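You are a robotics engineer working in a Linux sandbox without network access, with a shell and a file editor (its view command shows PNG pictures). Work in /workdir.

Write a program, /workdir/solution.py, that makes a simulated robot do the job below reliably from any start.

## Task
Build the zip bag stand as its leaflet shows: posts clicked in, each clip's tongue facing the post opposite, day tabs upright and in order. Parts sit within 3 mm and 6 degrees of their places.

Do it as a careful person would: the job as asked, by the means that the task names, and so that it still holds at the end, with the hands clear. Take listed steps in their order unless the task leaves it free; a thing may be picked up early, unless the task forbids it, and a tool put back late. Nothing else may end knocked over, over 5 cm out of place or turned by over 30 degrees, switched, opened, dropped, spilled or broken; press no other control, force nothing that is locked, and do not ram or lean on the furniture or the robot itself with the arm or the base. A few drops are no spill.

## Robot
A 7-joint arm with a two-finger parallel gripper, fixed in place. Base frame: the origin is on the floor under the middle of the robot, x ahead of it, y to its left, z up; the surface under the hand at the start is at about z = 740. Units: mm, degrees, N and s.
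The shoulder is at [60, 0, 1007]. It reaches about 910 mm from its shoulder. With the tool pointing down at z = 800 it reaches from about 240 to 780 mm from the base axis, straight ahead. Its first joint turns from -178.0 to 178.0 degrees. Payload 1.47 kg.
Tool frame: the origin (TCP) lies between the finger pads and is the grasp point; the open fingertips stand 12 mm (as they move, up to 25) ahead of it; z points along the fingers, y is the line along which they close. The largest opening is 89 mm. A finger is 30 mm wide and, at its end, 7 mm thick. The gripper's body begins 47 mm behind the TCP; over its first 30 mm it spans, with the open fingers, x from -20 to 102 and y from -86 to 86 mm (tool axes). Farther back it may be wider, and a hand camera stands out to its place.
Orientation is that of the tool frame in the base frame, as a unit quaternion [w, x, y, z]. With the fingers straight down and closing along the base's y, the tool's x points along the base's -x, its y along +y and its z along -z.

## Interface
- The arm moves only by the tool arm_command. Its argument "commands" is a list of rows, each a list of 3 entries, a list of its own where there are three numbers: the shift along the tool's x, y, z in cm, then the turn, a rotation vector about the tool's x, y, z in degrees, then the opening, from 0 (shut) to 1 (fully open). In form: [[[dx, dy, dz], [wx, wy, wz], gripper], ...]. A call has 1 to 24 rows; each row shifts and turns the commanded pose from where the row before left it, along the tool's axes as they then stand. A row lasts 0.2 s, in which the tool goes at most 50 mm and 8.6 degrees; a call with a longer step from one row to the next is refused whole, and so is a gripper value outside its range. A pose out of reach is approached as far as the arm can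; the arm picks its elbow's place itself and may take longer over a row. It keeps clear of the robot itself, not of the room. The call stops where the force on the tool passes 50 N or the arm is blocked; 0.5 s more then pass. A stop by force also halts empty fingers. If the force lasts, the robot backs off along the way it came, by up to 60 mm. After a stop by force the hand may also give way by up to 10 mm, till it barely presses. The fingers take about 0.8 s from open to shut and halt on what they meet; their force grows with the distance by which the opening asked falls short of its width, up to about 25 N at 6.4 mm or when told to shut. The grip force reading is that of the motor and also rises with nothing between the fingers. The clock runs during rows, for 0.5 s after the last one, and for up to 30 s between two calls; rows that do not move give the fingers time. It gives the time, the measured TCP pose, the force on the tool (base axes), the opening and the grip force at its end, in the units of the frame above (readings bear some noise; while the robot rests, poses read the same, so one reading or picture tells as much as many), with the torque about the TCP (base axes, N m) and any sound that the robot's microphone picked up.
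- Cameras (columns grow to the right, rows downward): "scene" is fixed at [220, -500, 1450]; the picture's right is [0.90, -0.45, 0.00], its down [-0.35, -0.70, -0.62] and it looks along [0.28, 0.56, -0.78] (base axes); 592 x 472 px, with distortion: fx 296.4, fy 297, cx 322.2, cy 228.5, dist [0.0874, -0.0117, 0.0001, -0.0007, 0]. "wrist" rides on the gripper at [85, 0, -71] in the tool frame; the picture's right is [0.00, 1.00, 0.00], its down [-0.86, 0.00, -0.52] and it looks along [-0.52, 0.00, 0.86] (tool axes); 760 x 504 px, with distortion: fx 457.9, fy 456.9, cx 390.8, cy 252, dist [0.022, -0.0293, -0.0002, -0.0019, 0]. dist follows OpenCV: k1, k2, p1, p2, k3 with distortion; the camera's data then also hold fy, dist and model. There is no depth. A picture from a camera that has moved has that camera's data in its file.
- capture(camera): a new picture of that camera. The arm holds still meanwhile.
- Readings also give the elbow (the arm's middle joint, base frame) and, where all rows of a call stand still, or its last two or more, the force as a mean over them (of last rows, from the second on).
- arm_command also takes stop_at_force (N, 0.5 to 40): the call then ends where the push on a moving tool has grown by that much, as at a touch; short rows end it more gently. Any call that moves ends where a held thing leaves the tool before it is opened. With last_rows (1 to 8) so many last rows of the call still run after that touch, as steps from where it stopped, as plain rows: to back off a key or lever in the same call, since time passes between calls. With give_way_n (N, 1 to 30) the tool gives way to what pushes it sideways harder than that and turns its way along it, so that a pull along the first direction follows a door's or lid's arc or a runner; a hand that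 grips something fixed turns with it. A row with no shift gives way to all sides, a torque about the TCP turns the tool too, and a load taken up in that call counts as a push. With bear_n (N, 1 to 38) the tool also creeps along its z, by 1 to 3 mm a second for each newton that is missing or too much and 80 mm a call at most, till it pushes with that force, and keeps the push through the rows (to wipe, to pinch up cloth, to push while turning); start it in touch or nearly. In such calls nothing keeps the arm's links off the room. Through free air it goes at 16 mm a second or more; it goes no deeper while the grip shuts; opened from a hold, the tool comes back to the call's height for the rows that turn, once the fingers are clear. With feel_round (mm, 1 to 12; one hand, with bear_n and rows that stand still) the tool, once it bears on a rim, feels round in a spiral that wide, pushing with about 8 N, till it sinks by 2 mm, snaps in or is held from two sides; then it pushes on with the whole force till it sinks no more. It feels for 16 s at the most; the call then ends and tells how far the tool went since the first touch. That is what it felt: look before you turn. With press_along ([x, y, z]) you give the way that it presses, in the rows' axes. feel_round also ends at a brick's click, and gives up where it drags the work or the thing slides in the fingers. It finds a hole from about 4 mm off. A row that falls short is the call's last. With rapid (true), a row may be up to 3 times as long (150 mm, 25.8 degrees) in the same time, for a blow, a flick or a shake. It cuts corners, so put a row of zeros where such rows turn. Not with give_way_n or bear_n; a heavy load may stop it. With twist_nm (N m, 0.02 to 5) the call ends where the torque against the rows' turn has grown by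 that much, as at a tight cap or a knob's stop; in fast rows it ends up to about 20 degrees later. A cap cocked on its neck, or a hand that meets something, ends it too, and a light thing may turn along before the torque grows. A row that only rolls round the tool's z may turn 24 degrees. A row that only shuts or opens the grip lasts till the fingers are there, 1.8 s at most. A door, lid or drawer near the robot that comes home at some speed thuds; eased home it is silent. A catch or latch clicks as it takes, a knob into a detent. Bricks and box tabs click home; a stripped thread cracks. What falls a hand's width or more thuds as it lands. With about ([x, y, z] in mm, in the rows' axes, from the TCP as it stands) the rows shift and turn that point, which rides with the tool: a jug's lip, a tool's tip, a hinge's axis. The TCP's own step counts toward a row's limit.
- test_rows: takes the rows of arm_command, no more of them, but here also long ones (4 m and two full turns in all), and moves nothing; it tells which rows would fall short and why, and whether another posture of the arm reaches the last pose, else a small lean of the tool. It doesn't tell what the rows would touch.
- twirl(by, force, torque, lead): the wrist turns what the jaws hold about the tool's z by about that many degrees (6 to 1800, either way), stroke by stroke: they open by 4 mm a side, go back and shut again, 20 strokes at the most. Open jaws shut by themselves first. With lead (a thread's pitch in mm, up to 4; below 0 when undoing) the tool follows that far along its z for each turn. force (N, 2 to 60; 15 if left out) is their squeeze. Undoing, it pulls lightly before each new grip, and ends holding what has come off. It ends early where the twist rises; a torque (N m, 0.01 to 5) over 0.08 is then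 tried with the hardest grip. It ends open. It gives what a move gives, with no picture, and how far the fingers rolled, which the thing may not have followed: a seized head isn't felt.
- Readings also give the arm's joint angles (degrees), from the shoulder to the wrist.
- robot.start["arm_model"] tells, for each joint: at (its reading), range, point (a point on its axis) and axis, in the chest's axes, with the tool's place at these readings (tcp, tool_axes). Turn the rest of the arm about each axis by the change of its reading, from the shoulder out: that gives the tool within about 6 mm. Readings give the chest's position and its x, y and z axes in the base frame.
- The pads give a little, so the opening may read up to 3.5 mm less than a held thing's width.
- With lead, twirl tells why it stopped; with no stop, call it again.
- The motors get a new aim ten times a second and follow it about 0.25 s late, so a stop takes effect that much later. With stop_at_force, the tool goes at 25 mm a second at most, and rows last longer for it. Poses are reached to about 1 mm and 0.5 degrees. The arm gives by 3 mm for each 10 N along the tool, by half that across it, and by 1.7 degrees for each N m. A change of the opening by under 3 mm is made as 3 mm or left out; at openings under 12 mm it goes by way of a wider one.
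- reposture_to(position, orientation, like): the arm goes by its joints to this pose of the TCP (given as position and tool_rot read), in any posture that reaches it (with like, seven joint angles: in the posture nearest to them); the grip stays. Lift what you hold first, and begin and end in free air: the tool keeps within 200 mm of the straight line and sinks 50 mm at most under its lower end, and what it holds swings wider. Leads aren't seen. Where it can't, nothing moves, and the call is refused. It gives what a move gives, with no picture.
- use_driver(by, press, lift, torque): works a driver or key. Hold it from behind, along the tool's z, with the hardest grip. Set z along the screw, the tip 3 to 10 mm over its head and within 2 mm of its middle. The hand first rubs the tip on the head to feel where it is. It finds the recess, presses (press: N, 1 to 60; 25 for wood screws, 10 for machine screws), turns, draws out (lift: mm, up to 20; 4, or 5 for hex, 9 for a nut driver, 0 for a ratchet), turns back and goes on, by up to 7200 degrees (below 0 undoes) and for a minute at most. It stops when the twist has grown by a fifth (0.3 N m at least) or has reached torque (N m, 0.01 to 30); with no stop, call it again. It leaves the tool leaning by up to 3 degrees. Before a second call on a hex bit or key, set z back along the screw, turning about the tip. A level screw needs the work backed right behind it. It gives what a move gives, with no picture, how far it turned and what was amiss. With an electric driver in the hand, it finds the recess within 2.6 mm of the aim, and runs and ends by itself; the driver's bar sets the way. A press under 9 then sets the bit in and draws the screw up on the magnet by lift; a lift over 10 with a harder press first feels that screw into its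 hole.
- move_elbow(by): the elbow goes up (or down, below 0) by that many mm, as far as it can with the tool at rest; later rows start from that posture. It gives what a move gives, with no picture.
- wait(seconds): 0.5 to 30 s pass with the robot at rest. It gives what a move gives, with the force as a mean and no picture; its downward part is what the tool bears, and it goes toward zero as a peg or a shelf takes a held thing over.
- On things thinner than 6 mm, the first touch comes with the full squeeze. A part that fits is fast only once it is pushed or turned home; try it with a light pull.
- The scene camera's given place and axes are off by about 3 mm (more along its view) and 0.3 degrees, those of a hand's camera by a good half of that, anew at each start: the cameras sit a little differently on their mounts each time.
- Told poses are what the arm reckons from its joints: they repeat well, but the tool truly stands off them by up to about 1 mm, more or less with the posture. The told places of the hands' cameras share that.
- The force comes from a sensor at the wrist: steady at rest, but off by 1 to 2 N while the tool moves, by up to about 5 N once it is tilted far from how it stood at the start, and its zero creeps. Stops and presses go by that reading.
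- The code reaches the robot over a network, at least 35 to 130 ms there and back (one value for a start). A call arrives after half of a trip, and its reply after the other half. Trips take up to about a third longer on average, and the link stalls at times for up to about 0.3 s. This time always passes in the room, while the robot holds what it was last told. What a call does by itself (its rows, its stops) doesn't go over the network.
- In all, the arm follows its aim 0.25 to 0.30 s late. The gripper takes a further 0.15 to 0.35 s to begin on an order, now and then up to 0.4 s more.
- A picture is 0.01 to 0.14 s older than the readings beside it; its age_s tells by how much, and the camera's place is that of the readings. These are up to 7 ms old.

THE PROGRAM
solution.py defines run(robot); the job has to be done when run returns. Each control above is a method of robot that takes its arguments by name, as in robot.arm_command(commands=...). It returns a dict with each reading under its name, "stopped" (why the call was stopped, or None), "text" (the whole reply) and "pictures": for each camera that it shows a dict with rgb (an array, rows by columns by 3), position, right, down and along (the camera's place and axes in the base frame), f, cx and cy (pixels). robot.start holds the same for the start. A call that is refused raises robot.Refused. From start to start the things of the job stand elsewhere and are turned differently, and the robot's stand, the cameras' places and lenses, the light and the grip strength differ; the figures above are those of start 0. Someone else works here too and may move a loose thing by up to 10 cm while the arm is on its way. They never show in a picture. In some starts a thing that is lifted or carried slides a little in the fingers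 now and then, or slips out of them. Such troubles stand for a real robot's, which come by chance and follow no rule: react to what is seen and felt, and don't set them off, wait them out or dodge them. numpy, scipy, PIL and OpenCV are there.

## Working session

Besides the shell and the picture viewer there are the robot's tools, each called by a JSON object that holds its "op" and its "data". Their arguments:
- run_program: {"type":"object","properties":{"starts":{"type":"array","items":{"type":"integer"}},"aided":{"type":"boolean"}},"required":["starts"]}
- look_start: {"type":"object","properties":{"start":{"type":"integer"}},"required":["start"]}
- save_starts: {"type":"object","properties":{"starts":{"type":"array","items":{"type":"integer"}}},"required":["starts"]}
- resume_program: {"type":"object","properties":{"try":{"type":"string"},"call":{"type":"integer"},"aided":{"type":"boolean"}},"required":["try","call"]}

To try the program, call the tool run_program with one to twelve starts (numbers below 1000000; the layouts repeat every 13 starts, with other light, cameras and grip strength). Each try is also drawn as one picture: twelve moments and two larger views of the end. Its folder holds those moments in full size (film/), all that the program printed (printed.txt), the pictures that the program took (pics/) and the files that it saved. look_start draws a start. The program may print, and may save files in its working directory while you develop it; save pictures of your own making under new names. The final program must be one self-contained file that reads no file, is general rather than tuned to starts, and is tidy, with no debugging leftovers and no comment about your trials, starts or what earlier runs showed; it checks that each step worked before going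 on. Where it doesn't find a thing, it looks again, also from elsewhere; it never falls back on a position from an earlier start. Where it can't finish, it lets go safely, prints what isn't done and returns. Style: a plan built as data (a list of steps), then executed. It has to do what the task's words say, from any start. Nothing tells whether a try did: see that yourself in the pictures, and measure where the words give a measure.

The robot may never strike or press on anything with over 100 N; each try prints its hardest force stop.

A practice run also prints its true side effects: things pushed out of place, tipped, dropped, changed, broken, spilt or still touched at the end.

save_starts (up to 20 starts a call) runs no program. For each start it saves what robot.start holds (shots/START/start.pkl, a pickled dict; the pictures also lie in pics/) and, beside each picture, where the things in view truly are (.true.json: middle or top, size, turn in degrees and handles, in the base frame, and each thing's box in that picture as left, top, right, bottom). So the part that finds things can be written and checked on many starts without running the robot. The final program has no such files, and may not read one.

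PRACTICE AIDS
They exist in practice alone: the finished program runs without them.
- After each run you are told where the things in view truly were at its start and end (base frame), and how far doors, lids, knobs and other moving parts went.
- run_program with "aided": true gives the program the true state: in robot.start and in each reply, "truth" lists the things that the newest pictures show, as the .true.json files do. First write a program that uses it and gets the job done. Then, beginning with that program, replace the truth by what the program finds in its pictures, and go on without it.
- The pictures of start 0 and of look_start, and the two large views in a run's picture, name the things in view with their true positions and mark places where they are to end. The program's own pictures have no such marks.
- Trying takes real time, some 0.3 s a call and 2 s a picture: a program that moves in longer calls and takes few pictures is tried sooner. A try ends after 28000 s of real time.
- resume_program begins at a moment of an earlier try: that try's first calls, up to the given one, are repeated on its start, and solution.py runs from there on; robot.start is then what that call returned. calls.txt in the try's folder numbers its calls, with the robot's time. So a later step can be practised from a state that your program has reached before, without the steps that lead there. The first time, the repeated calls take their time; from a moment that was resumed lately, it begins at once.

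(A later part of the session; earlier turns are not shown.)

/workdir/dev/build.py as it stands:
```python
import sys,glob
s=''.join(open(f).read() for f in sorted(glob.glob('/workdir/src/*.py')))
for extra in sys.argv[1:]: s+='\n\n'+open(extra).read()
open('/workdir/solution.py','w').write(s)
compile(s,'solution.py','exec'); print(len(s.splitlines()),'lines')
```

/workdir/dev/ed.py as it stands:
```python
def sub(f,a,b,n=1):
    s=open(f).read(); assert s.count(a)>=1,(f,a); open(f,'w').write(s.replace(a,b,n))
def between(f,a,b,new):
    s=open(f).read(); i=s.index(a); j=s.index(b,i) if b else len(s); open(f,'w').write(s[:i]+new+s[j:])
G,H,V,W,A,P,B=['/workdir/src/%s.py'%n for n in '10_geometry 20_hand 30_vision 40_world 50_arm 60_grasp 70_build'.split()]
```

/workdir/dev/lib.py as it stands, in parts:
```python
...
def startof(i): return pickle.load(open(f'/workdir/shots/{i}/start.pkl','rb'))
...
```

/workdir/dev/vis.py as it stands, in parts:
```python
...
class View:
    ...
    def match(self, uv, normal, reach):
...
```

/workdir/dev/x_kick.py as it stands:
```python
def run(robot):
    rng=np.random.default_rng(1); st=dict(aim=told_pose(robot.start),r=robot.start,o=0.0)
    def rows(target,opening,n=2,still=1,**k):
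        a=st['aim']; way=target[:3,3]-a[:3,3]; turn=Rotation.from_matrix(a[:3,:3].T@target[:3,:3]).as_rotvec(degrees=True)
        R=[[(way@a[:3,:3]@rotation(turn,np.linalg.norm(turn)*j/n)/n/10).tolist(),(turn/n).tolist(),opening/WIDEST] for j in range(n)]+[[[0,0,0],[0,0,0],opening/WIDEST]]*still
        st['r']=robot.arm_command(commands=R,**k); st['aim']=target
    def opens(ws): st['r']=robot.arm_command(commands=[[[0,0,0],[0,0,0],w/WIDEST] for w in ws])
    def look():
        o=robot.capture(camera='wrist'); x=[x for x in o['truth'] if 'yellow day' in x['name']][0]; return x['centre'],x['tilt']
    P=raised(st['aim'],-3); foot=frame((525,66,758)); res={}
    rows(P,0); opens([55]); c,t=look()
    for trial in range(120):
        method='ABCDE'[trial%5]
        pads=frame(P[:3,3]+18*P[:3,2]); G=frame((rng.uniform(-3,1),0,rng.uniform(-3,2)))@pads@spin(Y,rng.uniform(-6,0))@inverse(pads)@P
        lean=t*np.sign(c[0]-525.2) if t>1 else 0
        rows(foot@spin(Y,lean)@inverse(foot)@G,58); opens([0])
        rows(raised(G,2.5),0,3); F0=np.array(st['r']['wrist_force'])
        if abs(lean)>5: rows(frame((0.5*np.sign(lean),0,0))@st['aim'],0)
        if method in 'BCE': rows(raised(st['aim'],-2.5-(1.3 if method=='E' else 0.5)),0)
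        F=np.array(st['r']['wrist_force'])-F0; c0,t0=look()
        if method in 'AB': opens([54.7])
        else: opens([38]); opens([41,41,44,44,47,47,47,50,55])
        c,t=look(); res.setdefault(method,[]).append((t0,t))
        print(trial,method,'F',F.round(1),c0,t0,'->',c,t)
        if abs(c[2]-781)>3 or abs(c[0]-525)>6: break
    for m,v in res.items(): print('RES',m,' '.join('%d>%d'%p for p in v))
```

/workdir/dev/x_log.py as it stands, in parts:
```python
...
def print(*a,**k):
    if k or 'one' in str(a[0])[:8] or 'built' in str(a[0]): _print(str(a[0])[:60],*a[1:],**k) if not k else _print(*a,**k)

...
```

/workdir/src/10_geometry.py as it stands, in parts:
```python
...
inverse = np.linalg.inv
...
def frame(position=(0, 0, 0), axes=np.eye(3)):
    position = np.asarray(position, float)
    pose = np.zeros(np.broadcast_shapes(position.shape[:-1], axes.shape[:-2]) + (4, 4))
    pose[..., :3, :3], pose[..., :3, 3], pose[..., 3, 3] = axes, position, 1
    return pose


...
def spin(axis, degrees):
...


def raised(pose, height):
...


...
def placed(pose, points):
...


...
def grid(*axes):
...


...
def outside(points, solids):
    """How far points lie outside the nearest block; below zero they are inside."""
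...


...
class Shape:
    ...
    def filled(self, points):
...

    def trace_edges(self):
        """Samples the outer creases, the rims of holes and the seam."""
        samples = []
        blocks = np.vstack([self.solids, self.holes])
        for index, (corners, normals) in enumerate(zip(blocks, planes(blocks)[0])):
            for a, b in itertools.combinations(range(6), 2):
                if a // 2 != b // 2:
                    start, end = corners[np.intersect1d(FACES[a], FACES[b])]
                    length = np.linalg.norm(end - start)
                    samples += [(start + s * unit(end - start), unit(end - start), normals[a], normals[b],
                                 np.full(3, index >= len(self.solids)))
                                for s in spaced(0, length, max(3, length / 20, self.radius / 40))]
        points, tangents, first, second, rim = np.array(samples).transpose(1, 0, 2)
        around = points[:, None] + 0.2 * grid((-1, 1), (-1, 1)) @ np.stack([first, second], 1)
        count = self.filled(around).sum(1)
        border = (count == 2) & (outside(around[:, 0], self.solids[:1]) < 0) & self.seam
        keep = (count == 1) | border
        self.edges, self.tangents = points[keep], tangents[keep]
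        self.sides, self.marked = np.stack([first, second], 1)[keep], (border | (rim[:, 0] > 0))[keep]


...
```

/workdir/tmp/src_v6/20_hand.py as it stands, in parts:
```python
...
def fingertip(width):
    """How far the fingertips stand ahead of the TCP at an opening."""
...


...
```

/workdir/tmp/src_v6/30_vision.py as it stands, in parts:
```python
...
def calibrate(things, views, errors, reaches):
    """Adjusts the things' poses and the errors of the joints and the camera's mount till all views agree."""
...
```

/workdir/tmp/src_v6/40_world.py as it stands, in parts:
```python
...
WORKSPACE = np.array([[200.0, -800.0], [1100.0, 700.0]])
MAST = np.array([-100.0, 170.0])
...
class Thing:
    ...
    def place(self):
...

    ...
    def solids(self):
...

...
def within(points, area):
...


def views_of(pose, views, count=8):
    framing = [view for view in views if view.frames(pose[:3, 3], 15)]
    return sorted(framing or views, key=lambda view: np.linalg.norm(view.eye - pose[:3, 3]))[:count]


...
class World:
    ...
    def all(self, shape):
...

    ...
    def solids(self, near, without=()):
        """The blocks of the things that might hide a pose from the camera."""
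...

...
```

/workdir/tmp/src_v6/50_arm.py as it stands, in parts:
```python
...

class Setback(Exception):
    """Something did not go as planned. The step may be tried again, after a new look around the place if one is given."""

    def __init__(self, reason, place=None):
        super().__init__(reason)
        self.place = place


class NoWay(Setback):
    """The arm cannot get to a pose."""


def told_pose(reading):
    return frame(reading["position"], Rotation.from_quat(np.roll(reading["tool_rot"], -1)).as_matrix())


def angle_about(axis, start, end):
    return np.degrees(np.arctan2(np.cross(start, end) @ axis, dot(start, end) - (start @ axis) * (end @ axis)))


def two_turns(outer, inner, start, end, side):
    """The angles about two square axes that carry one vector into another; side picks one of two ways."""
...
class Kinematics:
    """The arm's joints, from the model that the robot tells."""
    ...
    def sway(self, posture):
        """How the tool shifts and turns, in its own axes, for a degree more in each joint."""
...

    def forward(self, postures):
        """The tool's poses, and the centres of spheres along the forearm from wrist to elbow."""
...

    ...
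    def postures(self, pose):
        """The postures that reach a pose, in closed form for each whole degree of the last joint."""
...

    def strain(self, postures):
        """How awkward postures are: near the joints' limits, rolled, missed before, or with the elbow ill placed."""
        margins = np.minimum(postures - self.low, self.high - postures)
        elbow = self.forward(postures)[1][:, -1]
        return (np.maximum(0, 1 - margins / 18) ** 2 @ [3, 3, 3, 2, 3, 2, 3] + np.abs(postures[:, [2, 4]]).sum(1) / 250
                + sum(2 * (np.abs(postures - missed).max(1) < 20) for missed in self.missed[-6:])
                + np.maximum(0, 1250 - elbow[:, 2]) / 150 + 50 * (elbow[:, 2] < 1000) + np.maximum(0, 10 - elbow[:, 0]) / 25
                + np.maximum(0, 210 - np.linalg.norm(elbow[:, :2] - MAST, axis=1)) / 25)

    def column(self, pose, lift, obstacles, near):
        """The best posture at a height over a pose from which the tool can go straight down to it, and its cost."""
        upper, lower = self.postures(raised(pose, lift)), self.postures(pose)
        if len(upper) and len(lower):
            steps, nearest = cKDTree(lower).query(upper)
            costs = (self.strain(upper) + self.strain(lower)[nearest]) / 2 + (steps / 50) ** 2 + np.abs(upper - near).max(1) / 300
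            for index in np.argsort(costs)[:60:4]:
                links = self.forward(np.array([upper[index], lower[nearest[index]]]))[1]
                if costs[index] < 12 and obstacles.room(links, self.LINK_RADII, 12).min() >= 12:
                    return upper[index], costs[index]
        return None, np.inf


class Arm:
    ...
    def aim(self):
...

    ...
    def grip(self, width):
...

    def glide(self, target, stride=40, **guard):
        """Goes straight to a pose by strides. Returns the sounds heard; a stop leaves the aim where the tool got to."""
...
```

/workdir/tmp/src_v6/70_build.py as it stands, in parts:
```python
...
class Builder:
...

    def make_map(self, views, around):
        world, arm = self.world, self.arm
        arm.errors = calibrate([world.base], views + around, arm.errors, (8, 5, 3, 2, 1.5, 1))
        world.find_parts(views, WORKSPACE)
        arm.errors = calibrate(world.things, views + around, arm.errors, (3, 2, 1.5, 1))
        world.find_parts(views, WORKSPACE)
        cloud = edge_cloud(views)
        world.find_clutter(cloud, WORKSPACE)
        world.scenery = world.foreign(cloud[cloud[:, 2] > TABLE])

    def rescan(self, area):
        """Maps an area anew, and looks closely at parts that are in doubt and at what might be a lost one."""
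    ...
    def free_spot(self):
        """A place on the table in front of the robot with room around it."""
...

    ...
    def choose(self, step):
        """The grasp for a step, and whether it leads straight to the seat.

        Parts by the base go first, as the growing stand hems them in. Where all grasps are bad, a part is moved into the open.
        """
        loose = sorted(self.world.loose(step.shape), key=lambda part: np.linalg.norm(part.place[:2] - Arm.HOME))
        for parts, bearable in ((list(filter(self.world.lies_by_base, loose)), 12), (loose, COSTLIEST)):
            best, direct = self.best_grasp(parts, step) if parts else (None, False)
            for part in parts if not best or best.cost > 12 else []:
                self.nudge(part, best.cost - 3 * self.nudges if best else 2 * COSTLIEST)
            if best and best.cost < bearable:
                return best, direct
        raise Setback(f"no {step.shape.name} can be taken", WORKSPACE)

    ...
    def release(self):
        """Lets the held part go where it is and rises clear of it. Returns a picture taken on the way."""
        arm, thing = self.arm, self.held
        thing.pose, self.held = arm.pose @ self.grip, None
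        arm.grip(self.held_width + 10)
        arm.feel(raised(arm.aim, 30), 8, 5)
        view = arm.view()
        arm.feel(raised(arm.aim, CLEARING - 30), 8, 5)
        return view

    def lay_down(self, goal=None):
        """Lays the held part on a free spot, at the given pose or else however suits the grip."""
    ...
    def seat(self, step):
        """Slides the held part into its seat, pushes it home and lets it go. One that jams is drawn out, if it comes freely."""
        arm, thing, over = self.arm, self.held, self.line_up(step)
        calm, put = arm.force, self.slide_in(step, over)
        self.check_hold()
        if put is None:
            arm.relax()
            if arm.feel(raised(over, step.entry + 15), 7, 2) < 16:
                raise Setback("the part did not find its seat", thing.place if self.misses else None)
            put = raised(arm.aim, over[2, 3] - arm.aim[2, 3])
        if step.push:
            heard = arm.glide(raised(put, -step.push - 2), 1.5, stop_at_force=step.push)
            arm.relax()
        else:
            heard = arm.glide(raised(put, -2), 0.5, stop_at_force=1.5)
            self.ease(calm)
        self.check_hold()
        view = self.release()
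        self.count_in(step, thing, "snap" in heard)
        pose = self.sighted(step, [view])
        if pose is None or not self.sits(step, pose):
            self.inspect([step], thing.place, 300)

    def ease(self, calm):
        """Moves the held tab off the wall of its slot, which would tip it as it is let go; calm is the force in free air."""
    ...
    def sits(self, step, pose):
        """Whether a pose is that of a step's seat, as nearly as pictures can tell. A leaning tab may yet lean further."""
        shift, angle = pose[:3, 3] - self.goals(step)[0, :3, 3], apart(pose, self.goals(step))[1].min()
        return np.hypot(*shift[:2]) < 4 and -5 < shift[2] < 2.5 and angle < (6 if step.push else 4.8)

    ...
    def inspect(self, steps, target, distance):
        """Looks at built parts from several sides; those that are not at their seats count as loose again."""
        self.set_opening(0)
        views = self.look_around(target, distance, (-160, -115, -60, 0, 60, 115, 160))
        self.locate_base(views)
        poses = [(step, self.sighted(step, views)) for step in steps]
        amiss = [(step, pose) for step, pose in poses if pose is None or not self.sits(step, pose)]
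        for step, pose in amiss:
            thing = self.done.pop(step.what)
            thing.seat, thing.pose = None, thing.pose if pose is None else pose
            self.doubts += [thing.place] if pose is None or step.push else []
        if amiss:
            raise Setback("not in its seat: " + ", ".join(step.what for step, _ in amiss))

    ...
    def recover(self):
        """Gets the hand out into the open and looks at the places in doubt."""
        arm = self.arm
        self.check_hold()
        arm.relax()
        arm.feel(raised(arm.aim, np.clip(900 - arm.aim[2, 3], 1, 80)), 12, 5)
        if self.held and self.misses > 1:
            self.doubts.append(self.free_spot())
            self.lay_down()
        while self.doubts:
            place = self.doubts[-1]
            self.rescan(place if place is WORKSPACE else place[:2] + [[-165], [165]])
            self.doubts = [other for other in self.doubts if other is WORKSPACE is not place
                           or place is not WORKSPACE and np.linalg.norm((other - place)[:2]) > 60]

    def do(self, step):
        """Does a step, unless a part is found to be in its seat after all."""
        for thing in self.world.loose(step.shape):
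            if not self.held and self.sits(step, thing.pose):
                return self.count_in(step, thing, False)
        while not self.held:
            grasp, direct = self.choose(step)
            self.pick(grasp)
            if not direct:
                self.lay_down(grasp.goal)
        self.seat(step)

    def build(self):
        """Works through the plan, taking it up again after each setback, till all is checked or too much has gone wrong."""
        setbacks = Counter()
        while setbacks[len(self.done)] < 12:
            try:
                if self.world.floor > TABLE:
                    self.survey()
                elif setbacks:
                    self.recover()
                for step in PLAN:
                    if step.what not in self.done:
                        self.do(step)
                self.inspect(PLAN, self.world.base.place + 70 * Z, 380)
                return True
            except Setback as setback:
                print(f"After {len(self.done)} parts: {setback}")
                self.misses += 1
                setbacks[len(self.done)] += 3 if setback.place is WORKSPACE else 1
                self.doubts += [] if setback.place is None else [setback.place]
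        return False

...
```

{"op": "resume_program", "data": {"try": "026_start116", "call": 664, "aided": true}}

```text
start 116: the program ran to its end; ended at 2548 s after 894 calls; force stops 0; side effects: none; picture: runs/027_start116/film.png
truly, at the start (base frame, mm): grey rail middle [706.0, -244.0, 747.0], turned 92.0 degrees; grey rail middle [758.0, -52.0, 747.0], turned -90.0 degrees; green bag clip middle [588.0, -324.0, 753.0], turned -178.0 degrees; green bag clip middle [355.0, -191.0, 753.0], turned 48.0 degrees; green bag clip middle [414.0, -44.0, 753.0], turned -166.0 degrees; green bag clip middle [538.0, -422.0, 753.0], turned -62.0 degrees; green bag clip middle [469.0, -130.0, 753.0], turned 11.0 degrees; green bag clip middle [428.0, -233.0, 753.0], turned -59.0 degrees; yellow day tab middle [785.0, 187.0, 769.0], turned -71.0 degrees; red day tab middle [821.0, 199.0, 769.0], turned -71.0 degrees; blue day tab middle [749.0, 174.0, 769.0], turned -71.0 degrees; white post middle [494.0, 303.0, 805.0], turned 159.0 degrees; white post middle [707.0, -17.0, 749.0], turned 175.0 degrees; white post middle [645.0, 291.0, 749.0], turned 22.0 degrees; white post middle [308.0, 74.0, 749.0], turned 43.0 degrees; white post middle [445.0, 62.0, 749.0], turned 150.0 degrees
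truly, at the end (base frame, mm): grey rail middle [653.0, -49.0, 823.0], turned 90.0 degrees; grey rail middle [557.0, -50.0, 821.0], turned -90.0 degrees; green bag clip middle [650.0, -167.0, 832.0], turned -93.0 degrees; green bag clip middle [649.0, -49.0, 880.0], turned -90.0 degrees; green bag clip middle [649.0, 65.0, 880.0], turned -89.0 degrees; green bag clip middle [561.0, 65.0, 880.0], turned 90.0 degrees; yellow day tab middle [526.0, 66.0, 781.0], turned -90.0 degrees; red day tab middle [821.0, 199.0, 769.0], turned -71.0 degrees; blue day tab middle [749.0, 174.0, 769.0], turned -71.0 degrees; white post middle [653.0, -50.0, 823.0], turned 90.0 degrees; white post middle [493.0, -170.0, 749.0], turned -7.0 degrees; white post middle [557.0, -50.0, 823.0], turned -90.0 degrees; white post middle [557.0, 65.0, 823.0], turned 90.0 degrees; white post middle [653.0, 65.0, 823.0], turned 91.0 degrees; bamboo stand base middle [593.0, -50.0, 759.0], turned -90.0 degrees; grey post holder middle [580.0, 205.0, 755.0], turned -90.0 degrees
 [526.0, 66.0, 781.0] 0 -> [525.0, 66.0, 781.0] 0
93 D F [0. 0. 0.] [526.0, 65.0, 783.0] 0 -> [525.0, 65.0, 781.0] 0
94 E F [-0.9  0.3  3. ] [526.0, 65.0, 781.0] 0 -> [526.0, 65.0, 781.0] 0
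95 A F [0. 0. 0.] [526.0, 65.0, 783.0] 0 -> [525.0, 66.0, 781.0] 0
96 B F [-0.7  0.   2.7] [526.0, 65.0, 781.0] 0 -> [526.0, 65.0, 781.0] 0
97 C F [0.2 0.  1.6] [525.0, 65.0, 781.0] 0 -> [525.0, 65.0, 781.0] 0
98 D F [0. 0. 0.] [526.0, 65.0, 783.0] 0 -> [523.0, 65.0, 781.0] 8
99 E F [1.2 0.1 2.3] [526.0, 66.0, 781.0] 1 -> [523.0, 66.0, 781.0] 8
100 A F [ 1.2 -0.2  0. ] [526.0, 65.0, 784.0] 0 -> [523.0, 65.0, 781.0] 6
101 B F [0.4 0.5 2.8] [525.0, 65.0, 781.0] 1 -> [525.0, 65.0, 781.0] 0
102 C F [-0.1  0.5  1.7] [525.0, 66.0, 781.0] 0 -> [525.0, 66.0, 781.0] 0
103 D F [0. 0. 0.] [526.0, 65.0, 783.0] 0 -> [525.0, 65.0, 781.0] 0
104 E F [-1.  -0.1  3.9] [526.0, 66.0, 781.0] 0 -> [523.0, 66.0, 781.0] 8
105 A F [ 0.1  0.  -0.1] [525.0, 66.0, 784.0] 0 -> [525.0, 65.0, 781.0] 0
106 B F [-0.1  0.1  0.4] [526.0, 65.0, 781.0] 0 -> [526.0, 66.0, 781.0] 0
107 C F [0.  0.3 0.9] [526.0, 66.0, 781.0] 0 -> [523.0, 66.0, 781.0] 8
108 D F [-0.4 -0.2 -0.1] [526.0, 65.0, 784.0] 1 -> [525.0, 65.0, 781.0] 0
109 E F [-0.9  0.   3.1] [526.0, 66.0, 781.0] 0 -> [523.0, 66.0, 781.0] 8
110 A F [0.1 0.  0.2] [526.0, 66.0, 783.0] 0 -> [525.0, 65.0, 781.0] 0
111 B F [-0.2  0.2  2.3] [526.0, 66.0, 781.0] 0 -> [525.0, 66.0, 781.0] 0
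112 C F [0.3 0.  2.4] [526.0, 65.0, 781.0] 0 -> [523.0, 65.0, 781.0] 8
113 D F [ 1.7  0.2 -0.6] [526.0, 66.0, 783.0] 0 -> [525.0, 66.0, 781.0] 0
114 E F [-0.7  0.4  2.7] [526.0, 66.0, 781.0] 0 -> [523.0, 66.0, 781.0] 8
115 A F [-0.7 -0.2  0.1] [526.0, 65.0, 783.0] 1 -> [523.0, 65.0, 781.0] 8
116 B F [1.6 0.  0.5] [526.0, 65.0, 781.0] 1 -> [525.0, 65.0, 781.0] 0
117 C F [-0.1  0.1  0.6] [526.0, 65.0, 781.0] 0 -> [526.0, 65.0, 781.0] 0
118 D F [0. 0. 0.] [526.0, 65.0, 783.0] 0 -> [526.0, 65.0, 781.0] 0
119 E F [-0.6  0.4  2.9] [526.0, 66.0, 781.0] 0 -> [526.0, 66.0, 781.0] 0
RES A 0>0 1>3 1>0 0>0 0>0 0>0 0>0 0>8 0>0 0>0 1>0 0>8 0>0 1>8 1>0 0>0 0>8 1>0 0>0 0>0 0>6 0>0 0>0 1>8
RES B 0>8 5>8 0>0 0>0 0>0 0>0 0>0 1>8 0>0 0>0 0>0 0>0 0>8 1>0 0>0 0>0 1>0 0>0 0>0 0>0 1>0 0>0 0>0 1>0
RES C 1>0 1>0 0>0 0>8 0>0 0>0 0>0 1>0 0>0 0>8 0>0 0>0 1>0 0>0 0>8 0>0 0>0 0>0 0>0 0>0 0>0 0>8 0>8 0>0
RES D 0>0 0>0 0>0 0>0 0>7 0>7 0>0 0>0 0>0 1>0 0>0 0>6 0>0 0>0 1>0 0>0 0>0 0>0 0>0 0>8 0>0 1>0 0>0 0>0
RES E 0>0 0>3 0>5 0>0 0>0 0>0 0>0 0>0 0>0 0>8 0>0 0>0 0>8 0>8 0>0 0>0 0>8 0>0 0>0 1>8 0>8 0>8 0>8 0>0
```

```bash
cd /workdir; python3 - <<'E'
import re,numpy as np
rng=np.random.default_rng(1); rows=[]
for l in open('runs/027_start116/printed.txt'):
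    m=re.match(r'(\d+) (\w) F \[(.*?)\] \[(.*?)\] (\d+) -> \[(.*?)\] (\d+)',l)
    if m:
        dx,dz,a=rng.uniform(-3,1),rng.uniform(-3,2),rng.uniform(-6,0)
        x=float(m.group(6).split(',')[0]); t=int(m.group(7))
        rows.append((dx,dz,a,m.group(2),t*np.sign(x-525.2) if t>1 else 0,int(m.group(1)),float(m.group(3).split()[0])))
print(len(rows))
for k,name in enumerate('dx dz a'.split()):
    R=sorted(rows,key=lambda r:r[k]); print(name,''.join('+' if r[4]>0 else '-' if r[4]<0 else '.' for r in R))
print('time',''.join('+' if r[4]>0 else '-' if r[4]<0 else '.' for r in rows))
import matplotlib; matplotlib.use('Agg')
E
python3 - <<'E'
import sys; sys.path.insert(0,'/workdir/dev')
from lib import *
print(fingertip(44.7),fingertip(54.7),fingertip(41))
E
```

```text
120
dx ....-..-........+..-......-.+.......--.-.-..+.-..-...--+-......-...-..-...-........-.-.-..-.....-.........-...-...-...+.
dz .-....--.-....-.+-.-...--.-.+--.-..+...-..+-.....-...........-....-...-..+-...............-......-...-............-...-.
a --..-....-....+.-...--.-.+....-+........-....-......-+.-.....---...-..-................-....+....-..-..-.-.......-...-..
time .-...++..-....-..-.....-....-......++..........-.-.....-..-..-..--...-..-.......+...-.............---...-..-.-..-.--....
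23.35520124598913 21.848601716921934 23.784291386983988Traceback (most recent call last):
  File "<stdin>", line 13, in <module>
ModuleNotFoundError: No module named 'matplotlib'
```

```bash
cd /workdir; python3 - <<'E'
s=open('dev/x_kick.py').read()
a=s.index("    for trial in range(120):")
s=s[:a]+'''    def here(): return told_pose(st['r'])[0,3]
    for trial in range(72):
        method='FGH'[trial%3]
        pads=frame(P[:3,3]+18*P[:3,2]); G=frame((rng.uniform(-3,1),0,rng.uniform(-3,2)))@pads@spin(Y,rng.uniform(-6,0))@inverse(pads)@P
        lean=t*np.sign(c[0]-525.2) if t>1 else 0
        rows(foot@spin(Y,lean)@inverse(foot)@G,58); opens([0])
        rows(raised(G,2),0,3); walls=[]; Fs=[]; start=st['aim']
        for side in (1,-1):
            rows(frame((side*4,0,0))@start,0,12 if side<0 else 8,0,stop_at_force=1.5)
            if st['r']['stopped']: st['aim']=frame((here()-st['aim'][0,3],0,0))@st['aim']
            walls.append(here()); Fs.append(st['r']['wrist_force'][0])
        for _ in range(2): rows(frame((np.mean(walls)-here(),0,0))@st['aim'],0,1)
        if method in 'FH': rows(raised(st['aim'],-2.3),0)
        off=here()-np.mean(walls); c0,t0=look()
        opens([54.7] if method!='H' else [48.5]); 
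        if method=='H': opens([55])
        c,t=look(); res.setdefault(method,[]).append((t0,t))
        if t>1 or trial<8: print(trial,method,'play %.1f off %.1f'%(walls[0]-walls[1],off),Fs,c0,t0,'->',c,t)
        if abs(c[2]-781)>3 or abs(c[0]-525)>6: break
    for m,v in res.items(): print('RES',m,' '.join('%d>%d'%p for p in v))
'''
open('dev/x_kick.py','w').write(s)
E
python3 dev/build.py dev/x_kick.py
```

```text
2052 lines
```

{"op": "resume_program", "data": {"try": "026_start116", "call": 664, "aided": true}}

```text
start 116: the program ran to its end; ended at 2377 s after 795 calls; force stops 0; side effects: none; picture: runs/028_start116/film.png
truly, at the start (base frame, mm): grey rail middle [706.0, -244.0, 747.0], turned 92.0 degrees; grey rail middle [758.0, -52.0, 747.0], turned -90.0 degrees; green bag clip middle [588.0, -324.0, 753.0], turned -178.0 degrees; green bag clip middle [355.0, -191.0, 753.0], turned 48.0 degrees; green bag clip middle [414.0, -44.0, 753.0], turned -166.0 degrees; green bag clip middle [538.0, -422.0, 753.0], turned -62.0 degrees; green bag clip middle [469.0, -130.0, 753.0], turned 11.0 degrees; green bag clip middle [428.0, -233.0, 753.0], turned -59.0 degrees; yellow day tab middle [785.0, 187.0, 769.0], turned -71.0 degrees; red day tab middle [821.0, 199.0, 769.0], turned -71.0 degrees; blue day tab middle [749.0, 174.0, 769.0], turned -71.0 degrees; white post middle [494.0, 303.0, 805.0], turned 159.0 degrees; white post middle [707.0, -17.0, 749.0], turned 175.0 degrees; white post middle [645.0, 291.0, 749.0], turned 22.0 degrees; white post middle [308.0, 74.0, 749.0], turned 43.0 degrees; white post middle [445.0, 62.0, 749.0], turned 150.0 degrees
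truly, at the end (base frame, mm): grey rail middle [653.0, -50.0, 823.0], turned 90.0 degrees; grey rail middle [557.0, -50.0, 821.0], turned -90.0 degrees; green bag clip middle [650.0, -167.0, 832.0], turned -93.0 degrees; green bag clip middle [649.0, -49.0, 880.0], turned -90.0 degrees; green bag clip middle [649.0, 65.0, 880.0], turned -89.0 degrees; green bag clip middle [561.0, 65.0, 880.0], turned 90.0 degrees; yellow day tab middle [526.0, 65.0, 781.0], turned -90.0 degrees; red day tab middle [821.0, 199.0, 769.0], turned -71.0 degrees; blue day tab middle [749.0, 174.0, 769.0], turned -71.0 degrees; white post middle [653.0, -50.0, 823.0], turned 90.0 degrees; white post middle [493.0, -170.0, 749.0], turned -7.0 degrees; white post middle [557.0, -50.0, 823.0], turned -90.0 degrees; white post middle [557.0, 65.0, 823.0], turned 90.0 degrees; white post middle [653.0, 65.0, 823.0], turned 91.0 degrees; bamboo stand base middle [593.0, -50.0, 759.0], turned -90.0 degrees; grey post holder middle [580.0, 205.0, 755.0], turned -90.0 degrees
0 F play 1.4 off 0.7 [-1.6, -0.2] [525.0, 65.0, 781.0] 0 -> [525.0, 65.0, 781.0] 0
1 G play 1.4 off 0.8 [-1.6, -0.1] [525.0, 65.0, 782.0] 0 -> [525.0, 65.0, 781.0] 0
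2 H play 1.2 off 0.5 [-1.8, 0.2] [525.0, 65.0, 781.0] 0 -> [525.0, 65.0, 781.0] 0
3 F play 1.4 off 0.6 [-1.6, -0.1] [525.0, 65.0, 781.0] 0 -> [525.0, 65.0, 781.0] 0
4 G play 1.4 off 0.4 [-1.8, -0.4] [525.0, 65.0, 783.0] 0 -> [525.0, 65.0, 781.0] 0
5 H play 1.1 off 0.5 [-1.6, -0.3] [525.0, 65.0, 781.0] 0 -> [525.0, 65.0, 781.0] 0
6 F play 1.0 off 0.1 [-1.4, -0.3] [525.0, 66.0, 781.0] 0 -> [525.0, 66.0, 781.0] 0
7 G play 1.3 off 0.4 [-1.2, -0.2] [525.0, 66.0, 783.0] 0 -> [525.0, 66.0, 781.0] 0
9 F play 1.2 off 0.5 [-1.2, -0.5] [525.0, 65.0, 781.0] 0 -> [522.0, 66.0, 781.0] 8
15 F play 1.0 off 0.3 [-1.4, -0.5] [525.0, 66.0, 781.0] 0 -> [523.0, 66.0, 781.0] 4
16 G play 1.2 off 0.4 [-1.6, 0.3] [525.0, 65.0, 783.0] 1 -> [525.0, 66.0, 781.0] 2
18 F play 1.1 off 0.8 [-1.6, -0.5] [525.0, 66.0, 781.0] 0 -> [525.0, 65.0, 781.0] 2
21 F play 1.0 off 0.2 [-1.8, -0.6] [525.0, 66.0, 781.0] 0 -> [526.0, 66.0, 781.0] 3
24 F play 1.4 off -0.6 [-1.7, -0.3] [524.0, 66.0, 781.0] 0 -> [524.0, 65.0, 781.0] 3
28 G play 1.2 off 0.7 [-1.3, -0.3] [526.0, 65.0, 783.0] 0 -> [523.0, 65.0, 781.0] 5
30 F play 1.4 off 0.2 [-1.4, -0.6] [525.0, 66.0, 781.0] 0 -> [526.0, 65.0, 781.0] 3
40 G play 1.2 off 0.7 [-1.5, -0.7] [526.0, 65.0, 783.0] 0 -> [523.0, 65.0, 781.0] 8
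63 F play 1.3 off 0.4 [-1.7, -0.8] [526.0, 65.0, 781.0] 0 -> [523.0, 65.0, 781.0] 8
64 G play 1.4 off 0.7 [-1.9, -0.7] [526.0, 65.0, 783.0] 1 -> [523.0, 65.0, 781.0] 8
66 F play 1.1 off 0.4 [-2.0, -0.7] [526.0, 66.0, 781.0] 0 -> [523.0, 66.0, 781.0] 6
RES F 0>0 0>0 0>0 0>8 0>0 0>4 0>2 0>3 0>3 0>0 0>3 0>0 0>0 0>0 0>0 0>0 0>0 0>0 0>0 0>0 0>0 0>8 0>6 0>0
RES G 0>0 0>0 0>0 0>0 0>0 1>2 0>0 1>0 0>0 0>5 0>0 0>0 0>0 0>8 0>0 0>0 0>0 0>0 0>0 0>0 0>0 1>8 0>0 0>0
RES H 0>0 0>0 0>0 0>0 0>0 0>0 0>0 0>0 0>0 1>0 0>0 0>0 0>0 1>0 0>0 0>0 0>0 0>0 0>0 0>0 0>0 1>0 0>0 0>0
```

```bash
cd /workdir/dev; python3 - <<'E'
from ed import *
sub(B,'''        """Lets the held part go where it is and rises clear of it. Returns a picture taken on the way."""
        arm, thing = self.arm, self.held
        thing.pose, self.held = arm.pose @ self.grip, None
''','''        """Lets the held part go and rises clear of it. Returns a picture taken on the way.

        The fingers first open by just a little, since a quick opening flicks a light part.
        """
        arm, thing = self.arm, self.held
        thing.pose, self.held = arm.pose @ self.grip, None
        arm.grip(arm.width + 3.8)
''')
sub(B,'''            heard = arm.glide(raised(put, -2), 0.5, stop_at_force=1.5)
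            self.ease(calm)
''','''            self.ease(calm)
            heard = arm.glide(raised(arm.aim, put[2, 3] - arm.aim[2, 3] - 1.2), 0.5, stop_at_force=2)
''')
sub(B,"(6 if step.push else 4.8)","(6 if step.push else 4.2)")
E
cd ..; grep -n "PEEK lined 140" runs/026_start110/log.txt; awk '/======== MON/{f=1} f' runs/026_start110/log.txt | head -32 | sed 's/  */ /g' | cut -c1-140; for r in 110 114; do echo $r; grep -n -E "=====|locate_base" runs/026_start$r/log.txt | awk '/=====/{s=$5" "$6" "$7} /locate_base/{match($0,/d\[[^]]*\]/); d=substr($0,RSTART+2,RLENGTH-3); split(d,a,","); if (a[1]^2+a[2]^2>2.2) print s,$0}' | sed 's/  */ /g'; done
```

```text
499:1229.2 c610       PEEK lined 140 ([514.0, -38.0, 796.0], 1) F [-1.6 -0.2 -2.5] tcp [510.9 -37.2 826.3]
1190.4 c585 do ======== MON tab cpu 232 rss 485
1190.4 c585 choose -> direct at [736. 93. 770.] cost 2.9 tilt 29/30 open 59/45
1190.4 c585 pick 
1192.1 c586 grip -> 58.7: 58.5 F[-0.2 0. -0.8]
1195.6 c589 recognise -> pic 137 MON tab sup 0.89 d[-0.76, -0.11, -0.04] r[-0.0, -0.0, 0.4]
1201.6 c591 glide -> short [ 1.1 -0.3 -1.5] F[ 0.1 0.3 -0.6] w58.5 {'stop_at_force': 4} 
1203.4 c592 glide -> short [ 1. -0. -1.6] F[ 0.2 0. -0.5] w58.5 {'stop_at_force': 4} 
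1205.2 c593 grip -> 0.0: 44.8 F[ 0. 0.1 -0.6]
1205.2 c593 lift 
1208.8 c594 glide -> short [ 0.7 -0.2 -1.6] F[ 0.2 -0.2 -1.1] w44.8 {'stop_at_force': 7} 
1208.8 c595 measure_grip -> pic 138 sup 0.75 d[-2.84, 0.04, 3.29] r[0.0, -0.0, 0.0]
1208.8 c595 seat 
1208.8 c595 line_up 
1210.9 c597 refused reposture_to [ 45. -3. -25. 131. 154. -26. 41.] it found no way there; nothing moved
1216.7 c602 refused reposture_to [ 13. -21. -6. 145. 81. -5. 103.] it found no way there; nothing moved
1224.0 c606 glide -> short [ 0.1 -0. -0.5] F[ 0.1 -0.1 -1. ] w44.8 {'stop_at_force': 5} 
1227.8 c607 glide -> short [-1.8 -1.5 -2.6] F[1.9 1.1 1.1] w44.8 {'stop_at_force': 4} 
1227.8 c608 measure_grip -> pic 139 sup 0.78 d[-0.21, 0.02, -0.24] r[0.0, -0.0, -0.0]
1227.8 c608 locate_base -> sup 0.70 d[-1.31, -0.56, -1.19] r[-0.0, 0.0, 0.1]
1229.2 c609 glide -> short [4.1 0.9 3.4] F[-1.6 -0.2 -2.5] w44.8 {'stop_at_force': 4} 
1229.2 c610 PEEK lined 140 ([514.0, -38.0, 796.0], 1) F [-1.6 -0.2 -2.5] tcp [510.9 -37.2 826.3]
1230.7 c611 glide -> short [ 3.1 1.6 -10.3] F[0. 0.3 0.9] w44.8 {'stop_at_force': 5} STOP stopped in row 5: the force on the tool changed by
1230.7 c612 PEEK glide5 141 ([518.0, -37.0, 793.0], 1) F [0. 0.3 0.9] tcp [513.4 -36.9 823. ]
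1235.0 c613 feel_round -> d[3.0, 1.68, -12.19] r[-0.1, -0.9, 0.3] F[0.5 0.2 0.7] stopped in row 1: it sank and bears again, or is held from 
1235.0 c614 PEEK feel_round 142 ([521.0, -35.0, 781.0], 2) F [0.5 0.2 0.7] tcp [516.4 -35.3 810.8]
1237.4 c616 glide -> short [ 0.2 0.1 -2.2] F[0.2 0.3 0.2] w44.8 {'stop_at_force': 1.5} STOP stopped in row 4: the force on the tool changed 
1237.4 c617 PEEK glide1.5 143 ([521.0, -35.0, 781.0], 3) F [0.2 0.3 0.2] tcp [516.2 -35.4 810.8]
1239.4 c619 ease -> F[1.8 0.5 2.7] -> F[ 0. -0.3 2.5] d[1.24, -0.0, 0.42] r[-0.0, -0.0, -0.0]
1239.4 c620 PEEK ease 144 ([522.0, -35.0, 781.0], 3) F [-1.6 -0.5 0. ] tcp [516.6 -35.6 810.8]
1239.4 c620 release 
1240.7 c621 grip -> 54.7: 54.8 F[ 0.1 0.2 -0.7]
1240.7 c622 PEEK opened 145 ([523.0, -35.0, 781.0], 0) F [ 0.1 0.2 -0.7] tcp [517.6 -35.2 811.5]
110
======== back middle 372: 983.8 c486 locate_base -> sup 0.67 d[-1.52, 0.25, -0.02] r[0.0, 0.0, 0.5]
front left clip 421:1087.3 c532 locate_base -> sup 0.70 d[-1.6, -1.11, -0.38] r[-0.0, 0.0, -0.7]
114
======== back right 362:1022.6 c546 locate_base -> sup 0.75 d[-3.05, -0.55, -0.22] r[-0.0, 0.0, -1.2]
```

```bash
cd /workdir; cat dev/show.sh; dev/show.sh 026_start113 355 392 150
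```

```text
#!/bin/bash
# show.sh RUNDIRPREFIX from to  (call numbers)
awk -v a=$2 -v b=$3 '{n=substr($2,2)+0} n>=a && n<=b' /workdir/runs/$1/log.txt | sed -e 's/stopped in row//; s/the force on the tool changed.*by*//; s/.stop_at_force.: //; s/  */ /g' | cut -c1-${4:-140} | awk '{$1="";print}'
 c355 glide -> short [-0.9 -0.5 -1.2] F[ 0.5 0.3 -0.2] w32.0 {8}
 c355 sighted -> front middle post True sup 0.87 d[-0.0, -0.1, -1.05] r[0.0, 0.7, 0.0]
 c355 do ======== front right post cpu 101 rss 366
 c355 choose -> direct at [654. 176. 751.] cost 9.6 tilt 23/70 open 36/22
 c355 pick
 c356 grip -> 36.0: 36.0 F[ 0.6 0.3 -0.2]
 c359 recognise -> pic 110 post sup 0.52 d[1.06, -0.81, 0.03] r[0.0, 0.0, 0.4]
 c361 glide -> short [ 0.4 -0. 0.8] F[0. 1. 0.2] w36.0 {4}
 c362 glide -> short [-0.1 1.1 1. ] F[0.6 0.8 0.3] w36.0 {4}
 c363 grip -> 0.0: 22.8 F[1.1 0.7 0.7]
 c363 lift
 c364 glide -> short [0.2 1.2 0.7] F[0.9 0.9 0.1] w22.8 {4}
 c365 glide -> short [0.4 0.4 1. ] F[ 1.3 0.6 -0.3] w22.8 {6}
 c366 glide -> short [0.6 1.2 0.3] F[ 0.3 0.5 -0.4] w22.8 {7}
 c367 measure_grip -> pic 111 sup 0.26 d[2.67, 0.05, -7.99] r[0.0, 24.1, 0.0]
 c367 seat
 c367 line_up
 c371 glide -> short [ 1. -0.6 0.4] F[ 1. 0. -0.5] w22.8 {4}
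 c372 measure_grip -> pic 112 sup 0.22 d[0.16, 0.01, -0.33] r[0.0, 0.2, 0.0]
 c372 locate_base -> sup 0.85 d[0.09, -0.66, 0.04] r[0.0, -0.0, -0.1]
 c373 glide -> short [ 0.1 0.1 -0.6] F[ 1.2 0.1 -0.9] w22.8 {4}
 c374 glide -> short [ 0. 0.2 -9. ] F[ 1.7 -0.7 0.3] w22.8 {5} STOP 12:
 c375 feel_round -> d[2.1, -0.3, -2.1] r[0.3, -0.4, 0.1] F[4.7 2.1 5.8] None None | time_s: 743.6
 c377 glide -> short [ 0.3 0.5 -6.9] F[ 1.7 -0.1 0.1] w22.0 {5} STOP 3:
 c378 glide -> short [ -6.2 -0.3 -29.8] F[ 1.9 0. -0.5] w22.0 {24} STOP 15:
 c379 release
 c380 grip -> 32.0: 32.0 F[ 0.9 -0.6 -0.7]
 c381 glide -> short [-5.4 -0.8 -0.4] F[ 1.3 0. -0.7] w32.0 {8}
 c383 glide -> short [ 1.3 -0.6 0.1] F[ 1.1 -0.6 -0.8] w32.0 {8}
 c383 press
 c384 grip -> 0.0: 0.0 F[ 1.1 -0.5 -0.9]
 c387 glide -> short [-0.1 -0.2 0.3] F[ 0.6 0.4 -0.2] w0.0 {4}
 c388 glide -> short [-0.2 -0.1 0.8] F[0.7 0.3 0.3] w0.0 {33.599999999999994}
 c390 sighted -> front right post False sup 0.40 d[0.28, 0.35, 0.05] r[-0.4, 0.3, -0.2]
 c390 inspect
```

```bash
cd /workdir; dev/show.sh 026_start114 528 538 150; python3 - <<'E'
import json
for l in open('runs/026_start110/caps.jsonl'):
    c=json.loads(l)
    if c['pic'] in (139,140,141,142,149,150,159): print(c['pic'],c['joints'])
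E
python3 - <<'E'
# tracking errors at line-up versus posture
import json,glob,re,numpy as np
out=[]
for r in sorted(glob.glob('runs/02[256]_*')):
    C={c['pic']:c['joints'] for c in map(json.loads,open(r+'/caps.jsonl'))}; L=open(r+'/log.txt').read().split('\n')
    for i,l in enumerate(L):
        if 'locate_base ->' in l and 'measure_grip' in L[i-1] and 'glide' in L[i+1] and 'STOP' not in L[i+1]:
            p=int(re.search(r'pic (\d+)',L[i-1]).group(1)); s=np.array(re.search(r'short \[(.*?)\]',L[i+1]).group(1).split(),float)
            out.append((np.hypot(*s[:2]),r[5:],p,s,C[p]))
out.sort(key=lambda o:-o[0]); print(len(out),np.percentile([o[0] for o in out],[50,90,97]))
for o in out[:10]: print(round(o[0],1),*o[1:])
E
```

```text
 c528 measure_grip -> pic 146 sup 0.78 d[0.97, 0.16, -0.67] r[-0.0, -0.0, -0.0]
 c528 locate_base -> sup 0.73 d[-0.71, 0.06, -0.44] r[0.0, 0.0, 0.1]
 c529 glide -> short [-1. 0.6 -1.2] F[-0.5 -0.6 1.2] w28.8 {4}
 c530 glide -> short [ -1. 1.2 -16.8] F[-0.6 -0.4 1.3] w28.8 {5} STOP 9:
 c531 feel_round -> d[-7.61, 0.4, -17.9] r[-0.4, -1.2, -1.2] F[ 3.2 -7.3 6.3] None None | time_s: 998.5
 c533 glide -> short [ -0.2 -0.1 -14.9] F[-0.5 -0.9 2.5] w28.8 {12} STOP 8:
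 c534 release
 c535 grip -> 38.7: 38.4 F[-0.2 -0.5 1.5]
 c536 glide -> short [-1. -0.6 0.4] F[-0.2 -0.6 1.2] w38.4 {8}
 c538 glide -> short [-0.1 0. 0.3] F[-0.1 -0.6 1.4] w38.4 {8}
 c538 sighted -> back right clip False sup 0.83 d[-4.43, -0.39, -0.65] r[0.3, -0.2, -1.5]
 c538 inspect
139 [-26.7, 4.1, 32.2, 149.3, 57.0, -5.6, 126.7]
140 [-31.8, 5.9, 37.7, 148.6, 65.0, -6.5, 118.9]
141 [-38.9, 8.6, 45.8, 146.9, 71.4, -9.1, 112.0]
142 [-54.6, 17.9, 62.2, 147.5, 64.7, -18.5, 113.7]
149 [-36.8, 17.7, 4.6, 122.4, -134.2, -20.1, -73.1]
150 [-37.7, 17.7, 6.0, 123.0, -133.3, -18.8, -74.3]
159 [-66.4, 16.9, 36.5, 135.5, 48.1, 7.8, 100.4]
397 [0.70710678 1.30153619 1.55869539]
4.2 026_start110 139 [4.1 0.9 3.4] [-26.7, 4.1, 32.2, 149.3, 57.0, -5.6, 126.7]
3.9 022_start78 151 [-3.5 -1.8 -4. ] [-26.7, 4.9, 31.6, 149.5, 52.7, -5.8, 130.5]
1.9 025_start93 130 [ 0.3 -1.9 -0.6] [-33.2, 36.0, -2.0, 77.0, 11.8, 55.3, 139.3]
1.9 025_start93 64 [-0.1 -1.9  0.2] [-27.2, -2.6, 11.9, 141.8, 33.5, 15.1, 134.3]
1.8 025_start101 173 [ 1.  -1.5 -0.1] [84.0, 34.2, -96.0, 127.4, 49.4, 50.8, 140.9]
1.8 026_start113 199 [-1.1 -1.4  0.3] [-66.4, 17.3, 36.4, 134.4, 45.9, 8.5, 101.8]
1.7 026_start114 138 [-1.1  1.3  0.3] [-3.9, 42.7, 1.7, 57.7, -1.8, 94.7, -2.5]
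1.6 026_start105 107 [0.4 1.6 0.8] [4.9, 36.3, 1.7, 71.8, 2.2, 101.9, 6.5]
1.6 022_start84 142 [-1.6  0.2 -1.4] [-25.7, 4.7, 30.8, 149.2, 57.2, -5.4, 126.1]
1.6 025_start101 138 [ 1.4 -0.8 -0.8] [-10.0, 27.4, 1.1, 86.6, -0.8, 66.0, -98.8]
```

```bash
cd /workdir/dev; python3 - <<'E'
from ed import *
between(A,'class Setback(Exception):','class NoWay(Setback):','''class Setback(Exception):
    """Something did not go as planned. The step may be tried again, after a new look around the places given."""

    weight = 1

    def __init__(self, reason, *places):
        super().__init__(reason)
        self.doubts = [around(place) for place in places]


class Shortage(Setback):
    """No part of a kind can be taken, so the whole table has to be looked over again."""

    weight = 3

    def __init__(self, reason):
        super().__init__(reason)
        self.doubts = [WORKSPACE]


''')
sub(W,'''def views_of(pose''','''def around(place):
    return place[:2] + [[-165], [165]]


def views_of(pose''')
sub(B,'raise Setback(f"no {step.shape.name} can be taken", WORKSPACE)','raise Shortage(f"no {step.shape.name} can be taken")')
sub(B,'''raise Setback("the part did not find its seat", thing.place if self.misses else None)''','''raise Setback("the part did not find its seat", *([thing.place] if self.misses else []))''')
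sub(B,'''            self.doubts += [thing.place] if pose is None or step.push else []
''','''            if pose is None or step.push:
                self.doubts.append(around(thing.place))
''')
between(B,'''            self.doubts.append(self.free_spot())''','''    def do(self, step):''','''            self.doubts.append(around(self.free_spot()))
            self.lay_down()
        while self.doubts:
            area = self.doubts[-1]
            self.rescan(area)
            self.doubts = [other for other in self.doubts if not within(other, area + [[-50], [50]]).all()]

''')
sub(B,'''                setbacks[len(self.done)] += 3 if setback.place is WORKSPACE else 1
                self.doubts += [] if setback.place is None else [setback.place]
''','''                setbacks[len(self.done)] += setback.weight
                self.doubts += setback.doubts
''')
sub(B,'''    def make_map(self, views, around):
        world, arm = self.world, self.arm
        arm.errors = calibrate([world.base], views + around,''','''    def make_map(self, views, side_views):
        world, arm = self.world, self.arm
        arm.errors = calibrate([world.base], views + side_views,''')
sub(B,'world.things, views + around, arm.errors','world.things, views + side_views, arm.errors')
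sub(G,'''        around = points[:, None] + 0.2 * grid((-1, 1), (-1, 1)) @ np.stack([first, second], 1)
        count = self.filled(around).sum(1)
        border = (count == 2) & (outside(around[:, 0], self.solids[:1]) < 0) & self.seam''','''        beside = points[:, None] + 0.2 * grid((-1, 1), (-1, 1)) @ np.stack([first, second], 1)
        count = self.filled(beside).sum(1)
        border = (count == 2) & (outside(beside[:, 0], self.solids[:1]) < 0) & self.seam''')
between(A,'    def strain(self, postures):','    def column(self','''    def strain(self, postures):
        """How awkward postures are: near the joints' limits, rolled, nearly singular, missed before or with the elbow ill placed."""
        margins, elbow = np.minimum(postures - self.low, self.high - postures), self.forward(postures)[1][:, -1]
        sines, cosines = np.sin(np.radians(postures.T)), np.cos(np.radians(postures.T))
        freedom = np.hypot([sines[1], sines[1], sines[5]], [sines[5], cosines[2], cosines[4]]).min(0)
        return (np.maximum(0, 1 - margins / 18) ** 2 @ [3, 3, 3, 2, 3, 2, 3] + np.abs(postures[:, [2, 4]]).sum(1) / 250
                + 4 * np.maximum(0, 1 - freedom / 0.4) ** 2
                + sum(2 * (np.abs(postures - missed).max(1) < 20) for missed in self.missed[-6:])
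                + np.maximum(0, 1250 - elbow[:, 2]) / 150 + 50 * (elbow[:, 2] < 1000) + np.maximum(0, 10 - elbow[:, 0]) / 25
                + np.maximum(0, 210 - np.linalg.norm(elbow[:, :2] - MAST, axis=1)) / 25)

''')
E
cat > t57.py <<'E'
from lib import *
K=Kinematics(startof(0)); rows=[]
for r in sorted(glob.glob('/workdir/runs/02[56]_*')):
    for c in map(json.loads,open(r+'/caps.jsonl')):
        q=np.array(c['joints']); J=K.sway(q)*np.r_[[57.3/400]*3,[1]*3][:,None]
        s,co=np.sin(np.radians(q)),np.cos(np.radians(q))
        rows.append((np.linalg.svd(J)[1][-1],np.hypot([s[1],s[1],s[5]],[s[5],co[2],co[4]]).min(),*q))
R=np.array(rows); R=R[np.argsort(R[:,0])]; print(len(R),np.percentile(R[:,0],[1,5,20,50])); print(R[:60:4])
R=R[np.argsort(R[:,1])]; print(R[:60:6])
E
python3 t57.py; awk 'length>130{print FILENAME": "FNR": "length}' ../src/*.py | wc -l; awk 'length>120' ../src/*.py | wc -l
```

```text
2725 [0.04 0.08 0.18 0.28]
[[   0.02    0.12   23.9     2.2   -25.    154.2   -14.7    -6.5  -165.9 ]
 [   0.03    0.15  -31.8     5.9    37.7   148.6    65.     -6.5   118.9 ]
 [   0.03    1.34   10.3    64.1    -1.2    29.9    -0.2    86.     89.6 ]
 [   0.03    0.09   27.7     8.3   -30.1   143.1   -88.3    -4.7   -91.5 ]
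 [   0.04    0.29   49.8    13.4   -52.1   144.2   -72.8   -10.1  -103.7 ]
 [   0.04    0.08  -53.2    17.     43.1   137.6    90.3    -4.8    74.2 ]
 [   0.04    0.09   29.1     7.8   -31.4   143.5   -87.4    -4.4   -92.2 ]
 [   0.04    0.09  -29.      2.9    32.6   150.6    45.6    -4.5   137.3 ]
 [   0.04    0.12  -25.7     4.6    30.4   148.8    55.8    -4.9   126.9 ]
 [   0.04    0.08  -24.3     2.5    27.6   150.1    47.5    -3.6   134.4 ]
 [   0.04    0.25   44.8    11.5   -46.6   145.7   -65.5    -8.8  -111.8 ]
 [   0.04    0.26   45.3    11.8   -47.2   145.6   -65.7    -9.   -111.5 ]
 [   0.04    0.11   26.2     5.6   -28.    146.1   -72.     -3.4  -108.4 ]
 [   0.05    0.13   39.7     6.4   -40.5   146.9   -63.7    -4.1  -115.  ]
 [   0.05    0.11   37.7     5.    -38.6   147.3   -62.1    -3.4  -116.8 ]]
[[   0.07    0.     34.7    -0.1   -34.8   146.3   -57.7    -0.2  -122.3 ]
 [   0.08    0.04   30.5    -0.4   -27.6   147.6   -37.8     2.   -140.4 ]
 [   0.08    0.05  -25.6    -1.3    24.6   149.2    22.1     2.5   158.  ]
 [   0.08    0.06  -28.2    -1.6    27.1   148.9    22.6     2.8   157.2 ]
 [   0.04    0.08  -17.8     3.3    20.    150.     39.6    -3.2   142.8 ]
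 [   0.06    0.08  -55.7    15.4    43.5   138.2    94.7    -1.     69.1 ]
 [   0.04    0.09  -23.8     2.9    26.7   150.7    40.4    -4.2   141.7 ]
 [   0.1     0.1   -36.1     0.8    28.1   145.     39.      5.5   134.  ]
 [   0.09    0.11  -43.6     5.5    32.6   144.4    55.      2.7   114.5 ]
 [   0.04    0.12   24.4     5.8   -26.5   145.6   -77.7    -3.4  -102.5 ]]
22
83
```

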